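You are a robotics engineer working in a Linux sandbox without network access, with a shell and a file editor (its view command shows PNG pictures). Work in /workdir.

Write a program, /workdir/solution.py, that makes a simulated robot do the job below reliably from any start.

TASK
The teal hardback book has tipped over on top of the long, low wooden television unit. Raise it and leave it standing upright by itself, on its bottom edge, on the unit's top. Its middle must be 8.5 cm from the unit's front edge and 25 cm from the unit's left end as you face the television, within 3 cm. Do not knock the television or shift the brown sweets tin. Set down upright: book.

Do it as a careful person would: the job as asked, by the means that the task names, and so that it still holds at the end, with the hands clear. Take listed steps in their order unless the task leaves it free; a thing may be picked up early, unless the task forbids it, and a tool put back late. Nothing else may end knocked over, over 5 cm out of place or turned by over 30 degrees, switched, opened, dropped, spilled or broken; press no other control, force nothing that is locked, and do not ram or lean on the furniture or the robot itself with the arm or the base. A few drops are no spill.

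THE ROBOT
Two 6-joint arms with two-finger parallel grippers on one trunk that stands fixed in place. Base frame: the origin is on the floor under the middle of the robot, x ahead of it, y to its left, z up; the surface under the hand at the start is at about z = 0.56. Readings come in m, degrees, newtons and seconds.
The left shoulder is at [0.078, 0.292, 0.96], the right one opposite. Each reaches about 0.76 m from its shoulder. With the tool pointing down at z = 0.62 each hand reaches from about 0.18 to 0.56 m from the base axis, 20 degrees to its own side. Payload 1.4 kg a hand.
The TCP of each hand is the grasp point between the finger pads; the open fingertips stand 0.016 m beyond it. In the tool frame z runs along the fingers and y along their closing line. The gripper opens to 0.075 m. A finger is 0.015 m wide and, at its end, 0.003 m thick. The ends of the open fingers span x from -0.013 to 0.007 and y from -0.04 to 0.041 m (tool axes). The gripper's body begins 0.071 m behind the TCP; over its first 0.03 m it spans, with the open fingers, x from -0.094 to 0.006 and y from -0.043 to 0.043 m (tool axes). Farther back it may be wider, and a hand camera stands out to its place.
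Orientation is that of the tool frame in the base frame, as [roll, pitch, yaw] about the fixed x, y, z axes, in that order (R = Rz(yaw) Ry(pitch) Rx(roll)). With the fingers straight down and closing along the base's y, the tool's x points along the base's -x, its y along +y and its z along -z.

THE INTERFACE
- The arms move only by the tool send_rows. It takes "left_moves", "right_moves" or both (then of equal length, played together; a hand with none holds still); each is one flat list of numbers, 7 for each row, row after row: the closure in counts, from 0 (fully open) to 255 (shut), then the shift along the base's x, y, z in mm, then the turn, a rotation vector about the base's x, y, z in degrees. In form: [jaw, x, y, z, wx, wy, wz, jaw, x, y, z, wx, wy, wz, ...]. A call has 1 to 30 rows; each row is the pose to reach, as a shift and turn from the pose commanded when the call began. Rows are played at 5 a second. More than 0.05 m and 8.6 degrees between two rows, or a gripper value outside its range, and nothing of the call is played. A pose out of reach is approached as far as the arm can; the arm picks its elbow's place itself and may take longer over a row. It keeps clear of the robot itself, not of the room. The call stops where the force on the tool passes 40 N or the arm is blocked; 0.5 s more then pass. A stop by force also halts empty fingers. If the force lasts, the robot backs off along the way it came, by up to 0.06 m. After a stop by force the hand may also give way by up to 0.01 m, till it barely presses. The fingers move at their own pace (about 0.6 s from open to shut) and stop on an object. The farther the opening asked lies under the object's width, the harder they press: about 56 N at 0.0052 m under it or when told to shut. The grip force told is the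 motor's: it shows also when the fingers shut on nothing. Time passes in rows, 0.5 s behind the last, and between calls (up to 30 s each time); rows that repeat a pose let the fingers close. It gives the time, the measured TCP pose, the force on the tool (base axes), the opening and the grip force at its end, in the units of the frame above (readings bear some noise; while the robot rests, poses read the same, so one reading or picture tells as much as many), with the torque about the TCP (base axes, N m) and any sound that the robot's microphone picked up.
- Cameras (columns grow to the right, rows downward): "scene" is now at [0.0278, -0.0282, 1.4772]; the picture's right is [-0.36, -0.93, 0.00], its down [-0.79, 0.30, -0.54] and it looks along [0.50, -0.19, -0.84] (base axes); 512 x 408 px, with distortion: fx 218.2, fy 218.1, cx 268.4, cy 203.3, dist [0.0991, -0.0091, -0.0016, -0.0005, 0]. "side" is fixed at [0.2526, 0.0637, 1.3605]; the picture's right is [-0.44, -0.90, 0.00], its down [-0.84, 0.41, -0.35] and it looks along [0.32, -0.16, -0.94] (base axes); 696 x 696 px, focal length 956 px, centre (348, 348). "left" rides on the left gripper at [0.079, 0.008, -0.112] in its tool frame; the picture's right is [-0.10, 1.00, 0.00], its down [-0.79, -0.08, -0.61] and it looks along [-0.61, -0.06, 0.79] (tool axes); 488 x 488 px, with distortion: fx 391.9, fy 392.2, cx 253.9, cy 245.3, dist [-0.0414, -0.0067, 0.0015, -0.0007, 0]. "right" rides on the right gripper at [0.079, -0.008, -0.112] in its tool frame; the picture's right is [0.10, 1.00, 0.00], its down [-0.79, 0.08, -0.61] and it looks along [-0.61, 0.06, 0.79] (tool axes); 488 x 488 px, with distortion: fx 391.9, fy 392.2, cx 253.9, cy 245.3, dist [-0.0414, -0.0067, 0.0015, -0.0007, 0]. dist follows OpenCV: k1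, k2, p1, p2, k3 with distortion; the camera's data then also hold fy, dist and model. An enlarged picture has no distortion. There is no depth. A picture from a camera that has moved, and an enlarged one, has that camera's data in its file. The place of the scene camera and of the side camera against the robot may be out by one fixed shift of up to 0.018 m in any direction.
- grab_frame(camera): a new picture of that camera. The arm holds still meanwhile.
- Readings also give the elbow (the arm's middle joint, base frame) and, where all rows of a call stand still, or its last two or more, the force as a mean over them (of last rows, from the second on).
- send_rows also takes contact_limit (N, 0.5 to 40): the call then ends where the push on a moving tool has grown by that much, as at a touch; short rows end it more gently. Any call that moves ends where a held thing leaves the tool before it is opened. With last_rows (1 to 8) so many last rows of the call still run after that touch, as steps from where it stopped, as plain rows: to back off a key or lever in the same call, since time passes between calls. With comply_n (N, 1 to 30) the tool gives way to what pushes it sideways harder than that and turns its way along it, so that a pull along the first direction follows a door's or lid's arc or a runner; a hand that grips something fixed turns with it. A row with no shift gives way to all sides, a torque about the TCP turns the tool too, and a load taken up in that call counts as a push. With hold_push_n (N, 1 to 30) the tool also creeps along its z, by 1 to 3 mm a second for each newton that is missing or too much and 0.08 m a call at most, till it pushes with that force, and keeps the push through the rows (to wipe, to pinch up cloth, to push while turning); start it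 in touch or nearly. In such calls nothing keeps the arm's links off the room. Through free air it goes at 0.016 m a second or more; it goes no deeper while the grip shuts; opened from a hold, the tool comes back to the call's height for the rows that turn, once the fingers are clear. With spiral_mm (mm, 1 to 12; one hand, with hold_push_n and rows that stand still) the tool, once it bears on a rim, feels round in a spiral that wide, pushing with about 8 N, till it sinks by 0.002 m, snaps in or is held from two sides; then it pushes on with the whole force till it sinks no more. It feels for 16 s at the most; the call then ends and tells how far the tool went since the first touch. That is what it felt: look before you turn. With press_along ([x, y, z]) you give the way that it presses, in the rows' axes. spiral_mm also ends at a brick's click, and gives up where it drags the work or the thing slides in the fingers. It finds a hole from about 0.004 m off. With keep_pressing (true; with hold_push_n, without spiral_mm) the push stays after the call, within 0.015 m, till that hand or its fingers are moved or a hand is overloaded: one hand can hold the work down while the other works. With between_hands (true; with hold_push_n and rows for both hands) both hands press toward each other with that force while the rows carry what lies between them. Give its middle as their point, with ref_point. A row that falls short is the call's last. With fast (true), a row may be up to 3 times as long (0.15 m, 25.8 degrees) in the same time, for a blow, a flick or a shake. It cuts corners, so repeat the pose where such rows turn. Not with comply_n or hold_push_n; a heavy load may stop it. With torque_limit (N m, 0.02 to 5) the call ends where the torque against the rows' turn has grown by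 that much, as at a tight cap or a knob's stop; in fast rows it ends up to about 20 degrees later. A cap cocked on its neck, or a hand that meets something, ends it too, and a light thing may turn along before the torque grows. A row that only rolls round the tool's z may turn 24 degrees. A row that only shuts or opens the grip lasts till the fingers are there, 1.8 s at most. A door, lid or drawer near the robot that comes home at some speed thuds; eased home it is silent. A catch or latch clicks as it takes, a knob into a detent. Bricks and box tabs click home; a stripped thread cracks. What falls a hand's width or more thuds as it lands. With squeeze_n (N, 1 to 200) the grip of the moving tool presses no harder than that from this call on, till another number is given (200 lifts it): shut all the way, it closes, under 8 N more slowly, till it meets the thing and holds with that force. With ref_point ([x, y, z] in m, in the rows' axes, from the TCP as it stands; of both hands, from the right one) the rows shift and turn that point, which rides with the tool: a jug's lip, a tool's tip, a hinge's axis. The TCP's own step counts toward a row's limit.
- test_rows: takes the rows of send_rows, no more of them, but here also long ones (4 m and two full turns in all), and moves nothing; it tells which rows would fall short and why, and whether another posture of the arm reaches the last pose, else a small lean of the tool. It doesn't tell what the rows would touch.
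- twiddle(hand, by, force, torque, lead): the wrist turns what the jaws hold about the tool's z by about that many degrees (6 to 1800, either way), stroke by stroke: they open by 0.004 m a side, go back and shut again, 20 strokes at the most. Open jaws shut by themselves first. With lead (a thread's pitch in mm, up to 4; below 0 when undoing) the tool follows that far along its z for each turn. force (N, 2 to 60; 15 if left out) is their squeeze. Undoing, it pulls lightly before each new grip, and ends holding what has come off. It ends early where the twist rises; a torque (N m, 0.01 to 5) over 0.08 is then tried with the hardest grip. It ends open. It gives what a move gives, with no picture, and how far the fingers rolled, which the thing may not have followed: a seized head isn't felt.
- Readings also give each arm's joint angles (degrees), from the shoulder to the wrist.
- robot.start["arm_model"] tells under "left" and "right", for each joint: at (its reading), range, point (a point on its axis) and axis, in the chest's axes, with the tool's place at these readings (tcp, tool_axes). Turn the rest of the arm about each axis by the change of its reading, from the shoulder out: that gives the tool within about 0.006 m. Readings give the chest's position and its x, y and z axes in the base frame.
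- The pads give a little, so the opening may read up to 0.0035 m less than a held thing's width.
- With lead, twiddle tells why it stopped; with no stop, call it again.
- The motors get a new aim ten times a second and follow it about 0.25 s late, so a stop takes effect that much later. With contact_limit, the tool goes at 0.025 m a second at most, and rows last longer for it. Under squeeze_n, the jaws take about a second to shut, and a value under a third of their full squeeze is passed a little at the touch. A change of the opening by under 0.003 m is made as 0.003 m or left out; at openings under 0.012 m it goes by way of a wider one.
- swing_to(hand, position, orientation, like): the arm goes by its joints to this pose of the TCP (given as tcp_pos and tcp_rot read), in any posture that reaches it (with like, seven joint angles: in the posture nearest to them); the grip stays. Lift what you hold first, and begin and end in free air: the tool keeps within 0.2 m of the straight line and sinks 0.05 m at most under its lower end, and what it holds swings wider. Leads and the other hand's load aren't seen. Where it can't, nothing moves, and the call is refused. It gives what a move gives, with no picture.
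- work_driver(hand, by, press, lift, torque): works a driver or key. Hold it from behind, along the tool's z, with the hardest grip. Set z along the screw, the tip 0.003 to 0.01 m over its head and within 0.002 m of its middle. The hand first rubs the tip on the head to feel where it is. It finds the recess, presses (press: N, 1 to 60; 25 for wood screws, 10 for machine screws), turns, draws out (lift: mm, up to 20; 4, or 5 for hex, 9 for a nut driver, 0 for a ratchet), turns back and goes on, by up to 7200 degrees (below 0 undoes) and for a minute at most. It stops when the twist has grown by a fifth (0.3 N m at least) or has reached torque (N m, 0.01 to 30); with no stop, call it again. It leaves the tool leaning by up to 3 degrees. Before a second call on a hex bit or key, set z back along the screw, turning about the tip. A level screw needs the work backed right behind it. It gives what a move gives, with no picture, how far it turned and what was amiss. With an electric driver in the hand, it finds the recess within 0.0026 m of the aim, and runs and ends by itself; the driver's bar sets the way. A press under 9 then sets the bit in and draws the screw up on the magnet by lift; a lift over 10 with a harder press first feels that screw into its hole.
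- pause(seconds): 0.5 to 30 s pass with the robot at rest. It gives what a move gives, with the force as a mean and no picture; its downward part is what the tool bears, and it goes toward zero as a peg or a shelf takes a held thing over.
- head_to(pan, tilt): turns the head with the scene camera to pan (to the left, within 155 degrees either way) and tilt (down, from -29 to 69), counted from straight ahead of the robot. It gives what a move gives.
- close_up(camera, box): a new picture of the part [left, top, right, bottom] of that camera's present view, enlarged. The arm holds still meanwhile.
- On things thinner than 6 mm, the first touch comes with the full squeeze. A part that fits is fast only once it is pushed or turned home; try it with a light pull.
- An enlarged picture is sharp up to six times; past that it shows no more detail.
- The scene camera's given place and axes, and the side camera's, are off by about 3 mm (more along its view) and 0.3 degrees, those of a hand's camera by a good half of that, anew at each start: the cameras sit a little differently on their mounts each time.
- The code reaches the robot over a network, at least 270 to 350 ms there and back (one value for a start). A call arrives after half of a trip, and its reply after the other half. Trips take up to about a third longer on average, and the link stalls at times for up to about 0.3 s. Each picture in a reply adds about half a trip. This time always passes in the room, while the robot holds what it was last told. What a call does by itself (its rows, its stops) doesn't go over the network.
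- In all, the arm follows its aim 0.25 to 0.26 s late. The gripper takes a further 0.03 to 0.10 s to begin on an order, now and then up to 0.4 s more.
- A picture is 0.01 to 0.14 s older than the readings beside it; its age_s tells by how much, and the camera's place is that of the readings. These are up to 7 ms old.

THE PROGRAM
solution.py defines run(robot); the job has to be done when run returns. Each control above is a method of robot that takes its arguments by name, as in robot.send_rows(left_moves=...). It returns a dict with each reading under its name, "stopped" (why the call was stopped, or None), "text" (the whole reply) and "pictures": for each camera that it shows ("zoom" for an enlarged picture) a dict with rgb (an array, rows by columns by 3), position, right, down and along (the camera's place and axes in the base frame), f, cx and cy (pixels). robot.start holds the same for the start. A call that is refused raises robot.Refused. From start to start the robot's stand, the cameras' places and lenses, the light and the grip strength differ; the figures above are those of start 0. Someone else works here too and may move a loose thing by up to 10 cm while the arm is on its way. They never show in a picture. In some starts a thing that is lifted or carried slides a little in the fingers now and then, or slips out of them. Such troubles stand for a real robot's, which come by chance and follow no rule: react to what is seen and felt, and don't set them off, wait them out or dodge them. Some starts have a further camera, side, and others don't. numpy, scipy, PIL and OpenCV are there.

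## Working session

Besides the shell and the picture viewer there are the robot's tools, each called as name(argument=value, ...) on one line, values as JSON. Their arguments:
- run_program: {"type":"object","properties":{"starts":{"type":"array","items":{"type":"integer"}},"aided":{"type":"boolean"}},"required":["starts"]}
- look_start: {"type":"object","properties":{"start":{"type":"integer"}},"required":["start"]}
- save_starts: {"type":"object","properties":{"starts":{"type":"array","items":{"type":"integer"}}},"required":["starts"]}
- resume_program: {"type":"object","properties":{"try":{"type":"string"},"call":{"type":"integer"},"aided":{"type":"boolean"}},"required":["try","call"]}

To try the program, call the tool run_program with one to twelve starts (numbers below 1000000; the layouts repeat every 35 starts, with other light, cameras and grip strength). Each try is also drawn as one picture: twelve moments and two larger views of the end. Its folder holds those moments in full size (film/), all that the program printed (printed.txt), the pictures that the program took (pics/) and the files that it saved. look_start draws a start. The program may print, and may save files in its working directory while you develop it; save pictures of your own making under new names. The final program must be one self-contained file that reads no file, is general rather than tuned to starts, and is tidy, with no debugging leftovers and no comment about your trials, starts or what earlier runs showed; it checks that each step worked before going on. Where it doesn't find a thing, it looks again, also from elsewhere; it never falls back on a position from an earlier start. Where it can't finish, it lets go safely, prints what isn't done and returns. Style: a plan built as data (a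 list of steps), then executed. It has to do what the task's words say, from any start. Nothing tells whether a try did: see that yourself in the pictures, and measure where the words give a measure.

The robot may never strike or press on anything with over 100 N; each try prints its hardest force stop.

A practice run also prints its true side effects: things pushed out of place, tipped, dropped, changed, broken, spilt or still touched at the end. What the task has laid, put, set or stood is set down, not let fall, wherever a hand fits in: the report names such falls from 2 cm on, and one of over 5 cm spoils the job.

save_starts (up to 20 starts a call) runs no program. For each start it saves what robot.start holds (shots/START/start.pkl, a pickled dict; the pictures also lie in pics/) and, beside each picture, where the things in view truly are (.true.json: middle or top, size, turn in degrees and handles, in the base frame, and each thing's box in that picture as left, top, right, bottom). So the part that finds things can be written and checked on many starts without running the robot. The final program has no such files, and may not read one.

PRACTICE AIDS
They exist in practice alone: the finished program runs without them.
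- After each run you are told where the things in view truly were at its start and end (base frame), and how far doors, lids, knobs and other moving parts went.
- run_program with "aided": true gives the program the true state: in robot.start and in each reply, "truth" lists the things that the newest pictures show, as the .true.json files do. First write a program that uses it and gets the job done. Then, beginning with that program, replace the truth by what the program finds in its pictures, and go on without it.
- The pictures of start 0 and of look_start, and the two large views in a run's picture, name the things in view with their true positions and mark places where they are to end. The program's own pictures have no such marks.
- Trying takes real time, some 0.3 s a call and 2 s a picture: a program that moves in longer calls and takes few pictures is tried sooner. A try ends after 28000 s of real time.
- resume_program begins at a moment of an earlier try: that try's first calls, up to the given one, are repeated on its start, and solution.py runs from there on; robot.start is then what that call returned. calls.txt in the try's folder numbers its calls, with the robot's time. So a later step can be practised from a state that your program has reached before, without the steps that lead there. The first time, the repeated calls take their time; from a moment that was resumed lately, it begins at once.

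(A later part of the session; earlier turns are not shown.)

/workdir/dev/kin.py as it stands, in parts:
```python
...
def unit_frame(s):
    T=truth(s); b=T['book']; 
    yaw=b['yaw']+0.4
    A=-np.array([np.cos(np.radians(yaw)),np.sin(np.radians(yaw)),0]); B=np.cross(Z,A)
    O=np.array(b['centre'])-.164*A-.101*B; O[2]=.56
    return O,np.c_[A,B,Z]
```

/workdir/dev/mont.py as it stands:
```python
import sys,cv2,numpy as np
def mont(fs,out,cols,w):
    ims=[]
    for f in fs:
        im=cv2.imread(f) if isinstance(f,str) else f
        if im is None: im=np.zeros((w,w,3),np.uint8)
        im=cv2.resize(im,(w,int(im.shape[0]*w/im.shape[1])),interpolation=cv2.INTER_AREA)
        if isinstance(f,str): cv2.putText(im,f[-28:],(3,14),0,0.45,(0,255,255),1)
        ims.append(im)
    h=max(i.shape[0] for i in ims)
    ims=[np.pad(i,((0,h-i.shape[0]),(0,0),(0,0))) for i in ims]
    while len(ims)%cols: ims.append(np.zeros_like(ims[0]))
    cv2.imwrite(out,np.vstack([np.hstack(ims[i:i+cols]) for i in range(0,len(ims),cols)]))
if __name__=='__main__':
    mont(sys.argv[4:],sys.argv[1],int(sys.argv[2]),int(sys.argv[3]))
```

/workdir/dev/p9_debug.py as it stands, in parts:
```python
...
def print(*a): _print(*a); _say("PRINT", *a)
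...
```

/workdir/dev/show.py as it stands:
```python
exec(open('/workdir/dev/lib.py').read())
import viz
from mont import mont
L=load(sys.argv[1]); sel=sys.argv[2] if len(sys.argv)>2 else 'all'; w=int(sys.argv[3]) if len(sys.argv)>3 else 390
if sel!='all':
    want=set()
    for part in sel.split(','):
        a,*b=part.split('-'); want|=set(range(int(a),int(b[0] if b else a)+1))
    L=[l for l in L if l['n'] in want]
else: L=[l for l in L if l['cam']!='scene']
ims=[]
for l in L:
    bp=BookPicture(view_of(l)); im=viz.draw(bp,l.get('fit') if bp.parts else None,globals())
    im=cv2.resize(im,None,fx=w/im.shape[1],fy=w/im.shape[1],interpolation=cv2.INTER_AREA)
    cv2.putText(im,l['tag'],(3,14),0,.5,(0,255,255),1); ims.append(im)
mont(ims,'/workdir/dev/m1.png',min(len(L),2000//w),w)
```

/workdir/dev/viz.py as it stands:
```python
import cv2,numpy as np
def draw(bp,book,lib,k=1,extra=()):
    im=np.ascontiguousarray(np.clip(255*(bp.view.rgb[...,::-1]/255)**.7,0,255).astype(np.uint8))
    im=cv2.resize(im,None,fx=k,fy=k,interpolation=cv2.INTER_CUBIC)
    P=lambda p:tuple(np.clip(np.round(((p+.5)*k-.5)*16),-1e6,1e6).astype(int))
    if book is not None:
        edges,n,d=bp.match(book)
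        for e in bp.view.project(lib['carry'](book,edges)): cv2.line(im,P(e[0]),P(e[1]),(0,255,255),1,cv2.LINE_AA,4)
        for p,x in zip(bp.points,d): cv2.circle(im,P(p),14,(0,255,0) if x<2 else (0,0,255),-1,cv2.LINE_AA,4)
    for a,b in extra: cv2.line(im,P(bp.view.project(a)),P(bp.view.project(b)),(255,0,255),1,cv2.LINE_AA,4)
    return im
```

```bash
cd /workdir && cat runs/011_start0/trace.txt | cut -c1-260; cat runs/011_start5/trace.txt | cut -c1-260
```

```text
* fold the arms out of the view (call 0)
     #2 l q[ 23.9 -14.6  65.   -9.9  90.2  24.1] e[-0.1  0.4  0.   0.1  0.2  0.1] mm[ 4.6 -0.9 -2.1] deg0.6 w75.0 F[0. 0. 0.]
     #4 r q[ 23.8 -14.4  64.8 -10.   90.2  24.3] e[-0.2  0.6 -0.2  0.   0.2  0.3] mm[ 5.3  0.9 -1.5] deg0.5 w75.0 F[0. 0. 0.]
* find the book and the furniture (call 4)
   #10 measure c[165.7 111.4  41.7] up[-19.    0.3 -71. ] yaw-0 low0.0 sup[1.0, 1.0] TRUE [0.597, -0.013, 0.6] yaw39.0 tilt90 z[0.56, 0.641]
   room [660.1 176.  555.6] depth 0.421 tv [396.3 196.8] tin [ 34.  108.5 142.  191.5]
* bring the hand to the book (call 10)
     #12 l q[  5.   70.3 106.2 -45.2  40.8  31.5] e[ 0.  -0.1  0.1  0.2  0.3 -0. ] mm[-0.3  0.3 -0.6] deg0.3 w75.0 F[0. 0. 0.]
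   #13 check_unmoved c[165.7 111.4  41.7] up[-19.    0.3 -71. ] yaw-0 low0.0 sup[0.0, 0.55] TRUE [0.575, -0.083, 0.576] yaw-131.0 tilt90 z[0.56, 0.592] tin [0.69, 0.006, 0.577]
   grasp left at[-50.   97.5   0. ] slant20 way1 skew[-20.   0.   5.] shift0 yaw40 lean4 cost33.3
PRINT Could not bring the hand to the book: the book is no longer where it was.
     #14 l q[  5.   70.2 106.2 -45.1  40.8  31.5] e[ 0.  -0.1  0.   0.1  0.  -0. ] mm[ 0.3 -0.   0.6] deg0.0 w75.0 F[0. 0. 0.]
     #15 l q[ -1.2  63.1 115.2 -41.2  36.7  24.6] e[ 0.2  0.2  0.2 -0.2  0.5  0.2] mm[-1.5 -0.7 -2.3] deg0.5 w75.0 F[0. 0. 0.]
     #17 l q[ 23.7 -15.3  64.7  -9.8  89.8  24. ] e[-0.3 -0.3 -0.3  0.2 -0.2  0. ] mm[-3.8  2.7  2.4] deg0.5 w75.0 F[0. 0. 0.]
     #18 l q[ 23.8 -15.3  64.7  -9.8  89.9  24. ] e[-0.2 -0.3 -0.3  0.2 -0.1  0. ] mm[-3.9  2.5  2.5] deg0.4 w75.0 F[0. 0. 0.]
* find the book and the furniture (call 18)
   #23 measure c[224.3 152.7  15.3] up[ -0.1  -0.1 -89.9] yaw-6 low-1.0 sup[0.95, 1.0] TRUE [0.575, -0.083, 0.576] yaw-131.0 tilt90 z[0.56, 0.592]
   room [660.1 176.  555.6] depth 0.421 tv [396.3 196.8] tin [ 34.  108.5 142.  191.5]
* bring the fingertips over the cover (call 23)
     #24 r q[ 23.9 -14.3  64.4 -10.2  90.2  24.3] e[-0.1  0.7 -0.6 -0.2  0.2  0.3] mm[3.3 0.5 1. ] deg0.4 w0.0 F[0. 0. 0.]
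     #26 r q[ 25.5  68.5  87.4 -10.4  96.2  38.5] e[ 0.1 -0.   0.2 -0.1  0.2 -0.1] mm[-0.8 -0.4 -0.5] deg0.2 w0.0 F[0. 0. 0.]
   #27 check_unmoved c[224.3 152.7  15.3] up[ -0.1  -0.1 -89.9] yaw-6 low-1.0 sup[0.84, 1.0] TRUE [0.575, -0.083, 0.576] yaw-131.0 tilt90 z[0.56, 0.592] tin [0.69, 0.006, 0.577]
   stroke right [ 29.8  44.2 -28.1] z [-52.2  23.7 -81.9] shift [ -0.  -99.6   0. ]
* draw the book over the front edge (call 27)
     #28 r q[ 25.5  74.8  82.7 -12.9  96.2  38.5] e[ 0.1 -1.1 -0.   0.3  0.2 -0.1] mm[5.5 2.6 9.4] deg0.9 w0.0 F[0. 0. 0.]
     #30 r q[ 25.4  73.4  83.  -14.8  94.9  38.6] e[-0.  -2.5  0.3 -1.6 -1.1  0. ] mm[16.3 11.  25.3] deg4.0 w0.0 F[ -0.  -0. -15.]
     #31 r q[ 27.5  72.9  85.2 -17.6  99.4  41. ] e[-1.6 -2.1  0.3 -3.4  1.4 -0.6] mm[29.7 -5.8 24.8] deg5.7 w0.0 F[ -4.4   5.4 -15. ]
   #32 find_again c[227.  144.8  24. ] up[  1.1  -2.9 -86.9] yaw-7 low0.5 sup[0.67, 1.0] TRUE [0.575, -0.083, 0.576] yaw-37.0 tilt90 z[0.56, 0.592] tin [0.69, 0.006, 0.577]
     #33 r q[ 31.4  72.8  86.3 -19.9 103.2  44.2] e[-1.4 -1.8 -0.1 -5.3  3.1 -0.5] mm[37.9 -3.  27.6] deg8.1 w0.0 F[ -4.4   5.4 -15. ]
   #34 find_again c[217.9 129.4  15.6] up[ -0.  -0. -90.] yaw-7 low-0.4 sup[0.82, 1.0] TRUE [0.566, -0.061, 0.576] yaw-33.0 tilt90 z[0.56, 0.592] tin [0.69, 0.006, 0.577]
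     #35 r q[ 35.   72.7  86.9 -20.4 104.7  47.7] e[-1.6 -1.5 -0.1 -6.1  2.5 -0.3] mm[39.   0.3 27.2] deg8.4 w0.0 F[ -4.4   5.4 -15. ]
   #36 find_again c[215.  103.3  16.3] up[  0.1   0.  -89.9] yaw-8 low0.1 sup[0.75, 1.0] TRUE [0.552, -0.038, 0.576] yaw-37.0 tilt90 z[0.56, 0.592] tin [0.69, 0.006, 0.577]
     #37 r q[ 38.9  72.7  86.4 -19.2 106.8  51.1] e[-1.5 -1.4 -0.6 -5.8  2.5 -0.2] mm[39.7  4.5 27.9] deg8.5 w0.0 F[ -4.4   5.4 -15. ]
   #38 find_again c[212.3  77.5  16.6] up[  0.4  -0.1 -89.6] yaw-9 low-0.1 sup[0.76, 1.0] TRUE [0.537, -0.017, 0.576] yaw-43.0 tilt90 z[0.56, 0.592] tin [0.69, 0.006, 0.577]
   !! call 39 send_rows stopped in row 10 (right hand): the force on the tool passed its limit at 40 N (the readings are from after the stop); the commanded pose is now the measured one | time: 140.7 left_tcp_pos: [0.3105, 0.1697, 1.579] left_tcp_rot: [-18.5, 
     #39 r q[ 43.6  72.9  85.9 -21.  107.5  55.2] e[0. 0. 0. 0. 0. 0.] mm[0. 0. 0.] deg0.0 w0.0 F[ -4.4   5.4 -15. ]
PRINT Could not draw the book over the front edge: the right arm was stopped: stopped in row 10 (right hand): the force on the tool passed its limit at 40 N (the readings are from after the stop); the commanded pose is now the measured one.
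   !! call 40 send_rows stopped in row 23 (right hand): the force on the tool passed its limit at 84 N (the readings are from after the stop); the commanded pose is now the measured one | time: 146.1 left_tcp_pos: [0.3106, 0.1697, 1.579] left_tcp_rot: [-18.5, 
     #40 r q[ 46.9  80.4  85.2 -17.3  98.8  54.3] e[0. 0. 0. 0. 0. 0.] mm[0. 0. 0.] deg0.0 w0.0 F[0. 0. 0.]
PRINT Not done: the right arm was stopped: stopped in row 23 (right hand): the force on the tool passed its limit at 84 N (the readings are from after the stop); the commanded pose is now the measured one
* fold the arms out of the view (call 0)
     #2 l q[ 23.6 -14.5  64.5  -9.1  89.7  24.6] e[-0.4  0.5 -0.5  0.9 -0.3  0.6] mm[ 4.5 -1.2 -2.3] deg0.9 w75.0 F[0. 0. 0.]
     #4 r q[ 23.7 -14.5  64.7  -9.5  89.9  24.2] e[-0.3  0.5 -0.3  0.5 -0.1  0.2] mm[ 4.9  1.  -2.2] deg0.7 w75.0 F[0. 0. 0.]
* find the book and the furniture (call 4)
   #10 measure c[165.9 112.1  40.3] up[-18.3  -0.  -71.7] yaw-0 low0.0 sup[0.97, 1.0] TRUE [0.643, -0.033, 0.6] yaw43.0 tilt90 z[0.56, 0.641]
   room [679.5 153.7 554.7] depth 0.423 tv [396.9 195.8] tin [ 36.  108.5 144.  191.5]
* bring the hand to the book (call 10)
     #12 l q[ 14.9  70.  111.9 -58.8  66.6  54.2] e[ 0.2 -0.1  0.2  0.1  0.  -0.3] mm[-2.  -1.1 -0.7] deg0.4 w75.0 F[0. 0. 0.]
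   #13 check_unmoved c[165.9 112.1  40.3] up[-18.3  -0.  -71.7] yaw-0 low0.0 sup[0.98, 1.0] TRUE [0.643, -0.033, 0.6] yaw43.0 tilt90 z[0.56, 0.641] tin [0.735, -0.008, 0.577]
   #14 sight shift[ 9.1  7.6 -2.7] twist[-0.4 -2.5  0.6] sup[0.92, 1.0]
     #15 l q[  8.8  84.3  87.3 -44.5  61.   50.4] e[ 0.2 -0.  -0.2  0.  -0.1  0.2] mm[ 0.6 -2.2  1.1] deg0.2 w75.0 F[0. 0. 0.]
   #16 sight shift[11.9 10.  -2.1] twist[-0.3 -2.7  1.4] sup[0.76, 0.87]
     #17 l q[  9.   85.3  83.  -40.8  60.7  50.3] e[-0.  -0.1 -0.1  0.2  0.   0.2] mm[1.  0.1 1. ] deg0.2 w75.0 F[0. 0. 0.]
   grasp left at[-40.   97.5   0. ] slant5 way1 skew[-30.   0.  -0.] shift-2 yaw30 lean20 cost53.5
* put the fingers round the book (call 17)
   #18 check_unmoved c[165.9 112.1  40.3] up[-18.3  -0.  -71.7] yaw-0 low0.0 sup[0.96, 1.0] TRUE [0.643, -0.033, 0.6] yaw43.0 tilt90 z[0.56, 0.641] tin [0.735, -0.008, 0.577]
     #19 l q[ 12.8  90.9  66.4 -31.3  63.5  52.7] e[-0.2 -0.3  0.3 -0.2 -0.4 -0.1] mm[0.7 1.3 2.2] deg0.4 w75.0 F[0. 0. 0.]
     #20 l q[ 13.1  91.1  66.2 -31.1  64.2  52.8] e[ 0.1 -0.1  0.1 -0.   0.3 -0. ] mm[ 0.4 -0.2  0.1] deg0.3 w75.0 F[0. 0. 0.]
* take hold of the book (call 20)
     #21 l q[ 13.1  91.2  65.9 -30.9  63.9  53.4] e[ 0.1  0.  -0.2  0.2  0.   0.6] mm[ 0.5 -1.2  0.9] deg0.5 w50.2 F[0. 0. 0.]
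     #23 l q[ 18.6  73.9  77.4 -27.4  69.8  58.8] e[-0.4  0.6 -0.5 -0.5  0.5  0.8] mm[ 4.5  4.1 -1.9] deg1.3 w31.9 F[0.  0.  3.5]
     #24 l q[ 18.6  73.9  77.5 -27.4  69.9  58.8] e[-0.4  0.6 -0.4 -0.5  0.6  0.8] mm[ 4.1  4.5 -2.6] deg1.3 w31.9 F[0.  0.  3.5]
* lift the book (call 24)
   #25 watch c[179.5 147.4  88. ] up[-18.3  28.4 -55.2] yaw-2 low-6.2 sup[0.96, 1.0] TRUE [0.652, -0.068, 0.655] yaw103.0 tilt61 z[0.56, 0.749] tin [0.735, -0.008, 0.577] held [-36.7 111.8  -1.4] [-2.1 -1.2 -1.2]
     #26 l q[ 18.6  69.3  80.1 -23.   70.5  58.3] e[-0.   0.9 -0.4  1.8  0.6 -0.5] mm[ -4.6   3.3 -13.3] deg2.3 w31.9 F[0. 0. 7.]
     #27 l q[ 18.6  68.6  80.4 -24.   70.   58.7] e[-0.   0.2 -0.1  0.8  0.1 -0.1] mm[-2.2  1.  -4.5] deg0.9 w31.9 F[0. 0. 7.]
   #28 watch c[180.  147.7 121.2] up[-18.4  29.  -54.7] yaw-2 low25.9 sup[0.96, 1.0] TRUE [0.652, -0.069, 0.688] yaw103.0 tilt61 z[0.592, 0.783] tin [0.735, -0.008, 0.577] held [-33.8 111.5   5.5] [-2.4 -1.1 -1.7]
* carry the book over its place (call 28)
     #29 l q[ 32.2  44.6  93.3  22.3  92.  104.6] e[-0.2  0.7 -0.2  1.6  0.4 -0.9] mm[-4.7  5.8 -7.9] deg2.2 w31.9 F[0. 0. 7.]
   grasp left at[-40.   97.5   0. ] slant5 way1 skew[-30.   0.  -0.] shift-2 yaw30 lean24 cost53.5
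* set the book down (call 29)
   #30 watch c[288.1  39.7 132.7] up[  0.8  66.5 -23.4] yaw31 low17.4 sup[0.61, 1.0] TRUE [0.5, -0.062, 0.698] yaw164.0 tilt23 z[0.582, 0.814] tin [0.735, -0.008, 0.577] held [-44.9 111.4   9.2] [-3.8 -2.5 -0.1]
     #31 l q[ 31.7  43.8  93.3  23.   92.  103.5] e[ 0.2 -0.   0.3  0.  -0.4  0.5] mm[-3.5 -1.7 -1.1] deg0.6 w31.9 F[0. 0. 7.]
   #32 watch c[281.3  35.2 140.2] up[ -1.6  66.3 -23.6] yaw31 low23.9 sup[0.59, 1.0] TRUE [0.504, -0.054, 0.702] yaw163.0 tilt24 z[0.586, 0.817] tin [0.735, -0.008, 0.577] held [-45.5 107.2   9.7] [-3.8 -0.3 -0.1]
     #33 l q[ 30.7  46.8  94.5  17.5  89.6 102.6] e[ 0.2 -1.   0.5 -0.  -0.3  0.5] mm[-0.9 -2.3  6.5] deg0.7 w31.9 F[0. 0. 7.]
     #34 l q[ 30.9  46.4  93.8  19.   90.2 101.3] e[ 0.4 -1.8 -0.2  1.9  0.3 -0.8] mm[-1.8 -2.  13.1] deg1.2 w31.9 F[0. 0. 0.]
   #35 watch c[282.7  34.9 116.6] up[ -0.4  64.  -26. ] yaw29 low3.3 sup[0.7, 0.97] TRUE [0.498, -0.054, 0.674] yaw161.0 tilt23 z[0.56, 0.789] tin [0.735, -0.008, 0.577] held [-43.8 112.4   0.1] [-5.6 -0.3 -0.1]
* let go of the book (call 35)
     #37 l q[28.5 68.7 46.7 44.4 89.  99. ] e[ 0.1 -0.5  0.9  0.2 -0.3  0.1] mm[-4.3 -0.4  0.1] deg0.7 w56.2 F[0. 0. 0.]
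     #38 l q[28.4 69.4 45.3 44.4 89.2 98.7] e[ 0.   0.2 -0.5  0.2 -0.1 -0.2] mm[ 0.3 -1.1  1. ] deg0.3 w56.2 F[0. 0. 0.]
   #39 find_again c[261.1  76.  117.3] up[-0.1 87.1  2.9] yaw28 low-1.0 sup[0.97, 1.0] TRUE [0.548, -0.071, 0.678] yaw161.0 tilt3 z[0.56, 0.796] tin [0.735, -0.008, 0.577] held [-43.8 112.4   0.1] [-5.6 -0.3 -0.1]
     #40 l q[28.5 66.1 53.3 39.8 89.4 98.8] e[-0.   0.5  0.3 -0.8  0.1 -0. ] mm[ 0.2  1.  -6.3] deg0.2 w56.2 F[0. 0. 0.]
   #41 find_again c[263.8  70.8 116.7] up[-0.1 89.8  0.2] yaw28 low-0.9 sup[0.95, 1.0] TRUE [0.542, -0.069, 0.677] yaw161.0 tilt0 z[0.56, 0.795] tin [0.735, -0.008, 0.577] held [-43.8 112.4   0.1] [-5.6 -0.3 -0.1]
     #42 l q[28.5 66.2 53.  40.3 89.3 98.7] e[-0.   0.6  0.  -0.3  0.  -0.1] mm[-0.7  1.1 -6.3] deg0.4 w75.0 F[0. 0. 0.]
* withdraw the hand (call 42)
     #43 l q[28.6 66.2 53.7 40.1 89.4 98.9] e[ 0.1  0.   0.7 -0.2  0.1  0.2] mm[-2.7  0.7 -3.8] deg0.5 w75.0 F[0. 0. 0.]
     #44 l q[28.5 56.4 61.6 42.3 89.4 98.8] e[-0.   0.2  0.5 -0.4  0.  -0. ] mm[-1.   1.  -4.4] deg0.3 w75.0 F[0. 0. 0.]
     #46 l q[ 23.9 -15.4  65.5  -9.8  90.1  24. ] e[-0.1 -0.4  0.5  0.2  0.1  0. ] mm[-0.2  0.9 -1.7] deg0.4 w75.0 F[0. 0. 0.]
     #47 l q[ 23.9 -15.4  65.5  -9.8  90.   24.1] e[-0.1 -0.4  0.5  0.2  0.   0.1] mm[-0.4  0.6 -1.7] deg0.3 w75.0 F[0. 0. 0.]
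* find the book and the furniture (call 47)
   #52 measure c[263.2  71.9 115.3] up[-0.3 89.6  0.3] yaw29 low-2.7 sup[1.0, 1.0] TRUE [0.542, -0.069, 0.677] yaw161.0 tilt0 z[0.56, 0.795]
   room [691.4 163.6 552.6] depth 0.423 tv [396.9 195.8] tin [ 34.  108.5 142.  191.5]
PRINT The book stands upright, 1.9 cm from its place.
```

View /workdir/runs/011_start12/film.png

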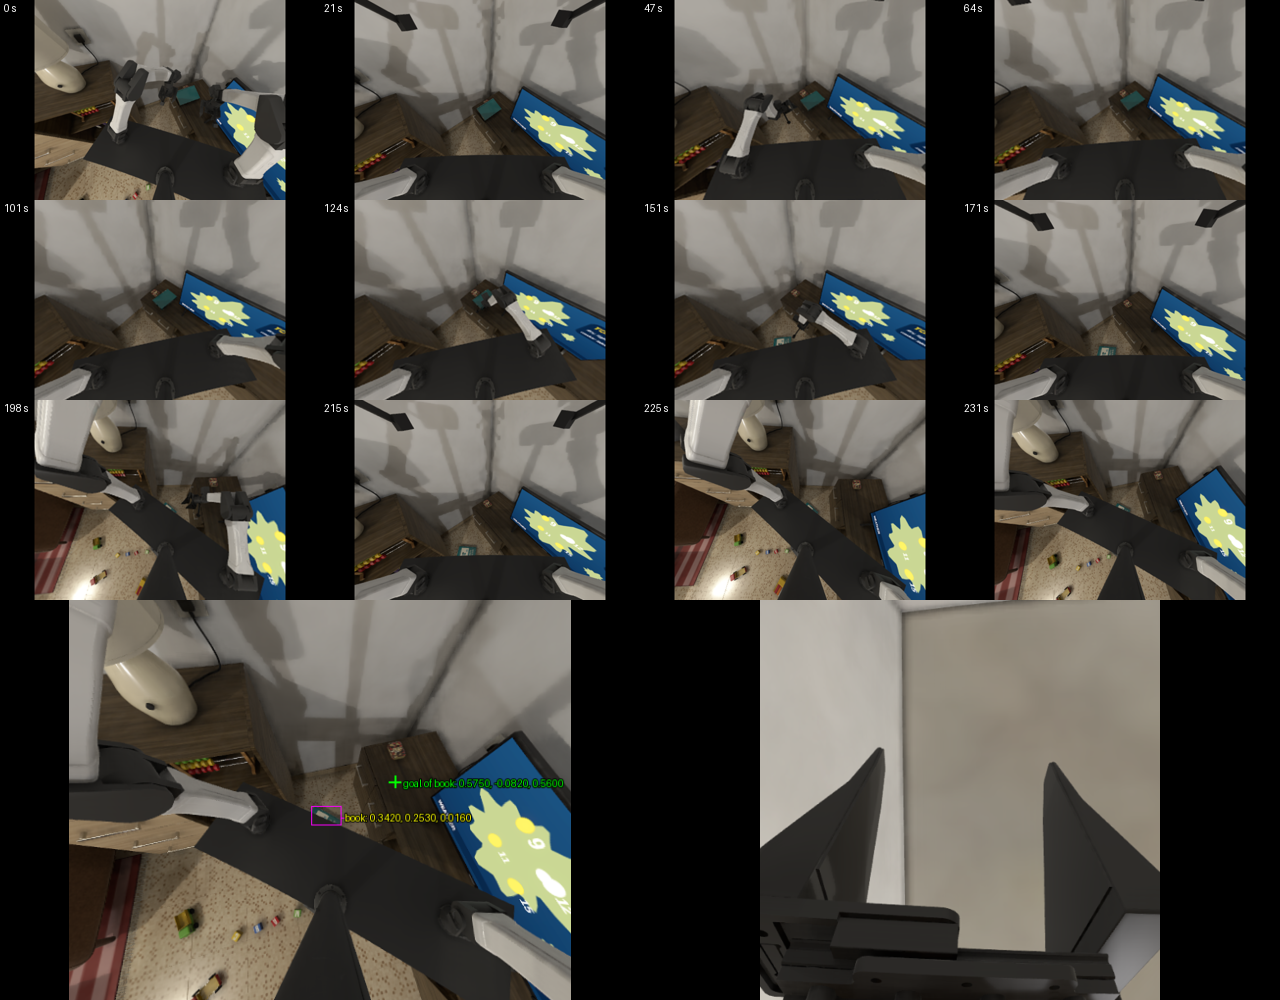

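View /workdir/runs/011_start0/film.png

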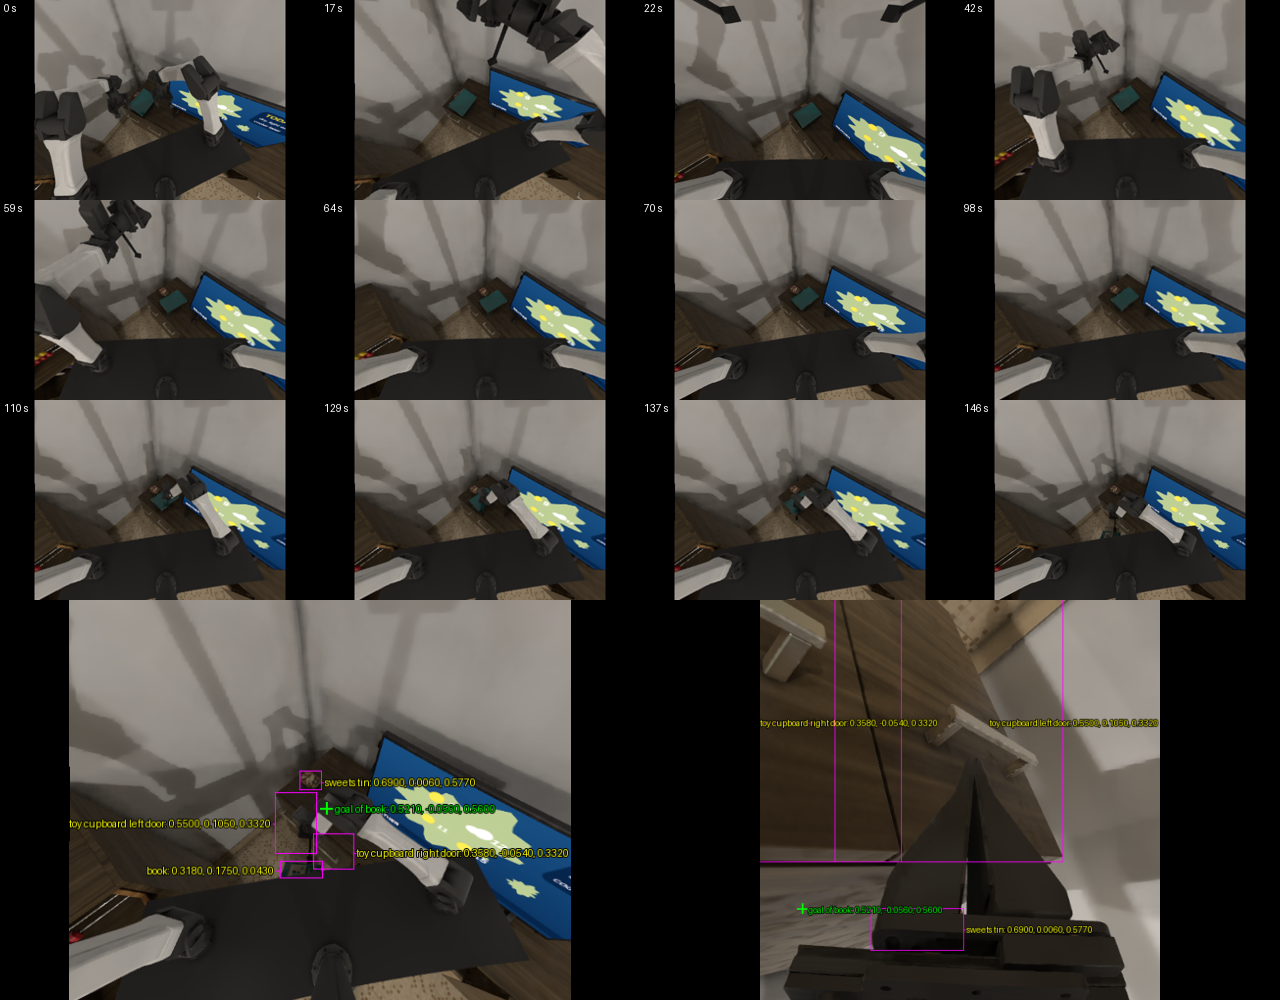

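```bash
cd /workdir && ls runs/011_start5 && cat runs/011_start5/printed.txt && head -5 runs/011_start5/calls.txt | cut -c1-300 && cat dev/kin.py | tail -40 && cd dev && python3 -c "
import kin,numpy as np
for s,p in ((5,(0.542,-0.069,0)),(12,(0.645,-0.119,0)),(0,(0.575,-0.083,0)),(0,(0.521,-0.056,0)),(12,(0.575,-0.082,0))):
    O,U=kin.unit_frame(s); print(s,((np.array(p)-O)@U)[:2])
"; cat t14.py
```

```text
calls.txt
film
film.png
log.pkl
pics
printed.txt
solution.py
trace.txt
The book stands upright, 1.9 cm from its place.
1 6.7 s send_rows
2 10.4 s send_rows
3 17.2 s send_rows
4 20.4 s send_rows
5 21.9 s head_to
    np.set_printoptions(precision=4,suppress=True)
    for s in (0,3,24):
      d=start(s)
      for h in ('left','right'):
        m=d['arm_model'][h]
        p,R,pts=fk(m,[0,0,0,90,0,90,0]); print(h,p,R.round(3).tolist()); print(pts[[0,1,3,4,5,6]].round(4).tolist())

LO=np.array([-148,-88,2,-88,2,-118.]); HI=np.array([173,118,175,88,178,118.])
FORE=np.hypot(.245,.06); FA=np.degrees(np.arctan2(.06,.245))
def ik(hand,p,R):
    """returns joints(6), margin(deg), stretch, points"""
    sg=1 if hand=='right' else -1
    base=np.array([.06,-.3*sg,.96])
    x,y,z=R.T
    W=p-.1663*z-.044*x
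    az=np.arctan2(W[1]-base[1],W[0]-base[0])
    er=np.array([np.cos(az),np.sin(az),0]); n=np.array([-er[1],er[0],0])
    yaw=np.degrees(np.arcsin(np.clip(z@n,-1,1)))
    pitch=np.arctan2(-z[2],z@er)   # down positive
    d=np.cos(pitch)*er-np.sin(pitch)*Z
    P4=W-.074*d
    r=(P4-base)@er-.02; h=P4[2]-base[2]; D=np.hypot(r,h)
    stretch=.264+FORE-D
    Dc=min(D,.264+FORE-1e-6); Dc=max(Dc,.02)
    a1=np.arccos(np.clip((.264**2+Dc**2-FORE**2)/(2*.264*Dc),-1,1)); a2=np.arccos(np.clip((.264**2+FORE**2-Dc**2)/(2*.264*FORE),-1,1))
    q2=90-np.degrees(np.arctan2(h,r)+a1)
    q3=180-np.degrees(a2)+FA
    q4=(np.degrees(pitch)-(q2+q3-90)+180)%360-180
    x0=np.cross(n,d)
    y0=np.cross(z,x0)
    roll=np.degrees(np.arctan2(x@y0,x@x0))
    q=np.array([sg*np.degrees(az),q2,q3,q4,90-sg*yaw,sg*roll])
    E=base+.02*er+.264*(np.sin(np.radians(q2))*er+np.cos(np.radians(q2))*Z)
    return q,min((q-LO).min(),(HI-q).min()),stretch,(base+.02*er,E,P4,W)
def unit_frame(s):
    T=truth(s); b=T['book']; 
    yaw=b['yaw']+0.4
    A=-np.array([np.cos(np.radians(yaw)),np.sin(np.radians(yaw)),0]); B=np.cross(Z,A)
    O=np.array(b['centre'])-.164*A-.101*B; O[2]=.56
    return O,np.c_[A,B,Z]
5 [0.26211919 0.05776085]
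12 [0.21793538 0.15778006]
0 [0.22543127 0.14112728]
0 [0.25002116 0.08598802]
12 [0.24981146 0.08530305]
exec(open('lib.py').read())
for s in map(int,sys.argv[1:]):
    room,book=true_room(s); P=placings_for(room)
    for x,y,yaw in ((.22,.17,-5),(.26,.12,5),(.225,.2,0)):
        b=flat(room,x,y,yaw); t0=time.time(); sh=slide_for(b,room,P); st=None if sh is None else best_stroke(b,room,sh)
        U=room.frame[:3,:3]
        print(s,x,y,yaw,None if sh is None else sh@U,st and (st[0],carry(inverse(b),st[1][:3,3]),st[1][:3,2]@U,st[2]@U,joints_for(st[0],st[1])[0].round(0),float(joints_for(st[0],st[1])[1].round(0))),'%.1fs'%(time.time()-t0))
```

```bash
cd /workdir/dev && python3 show.py 011_start0 27-38 500
```

```text
(no output)
```

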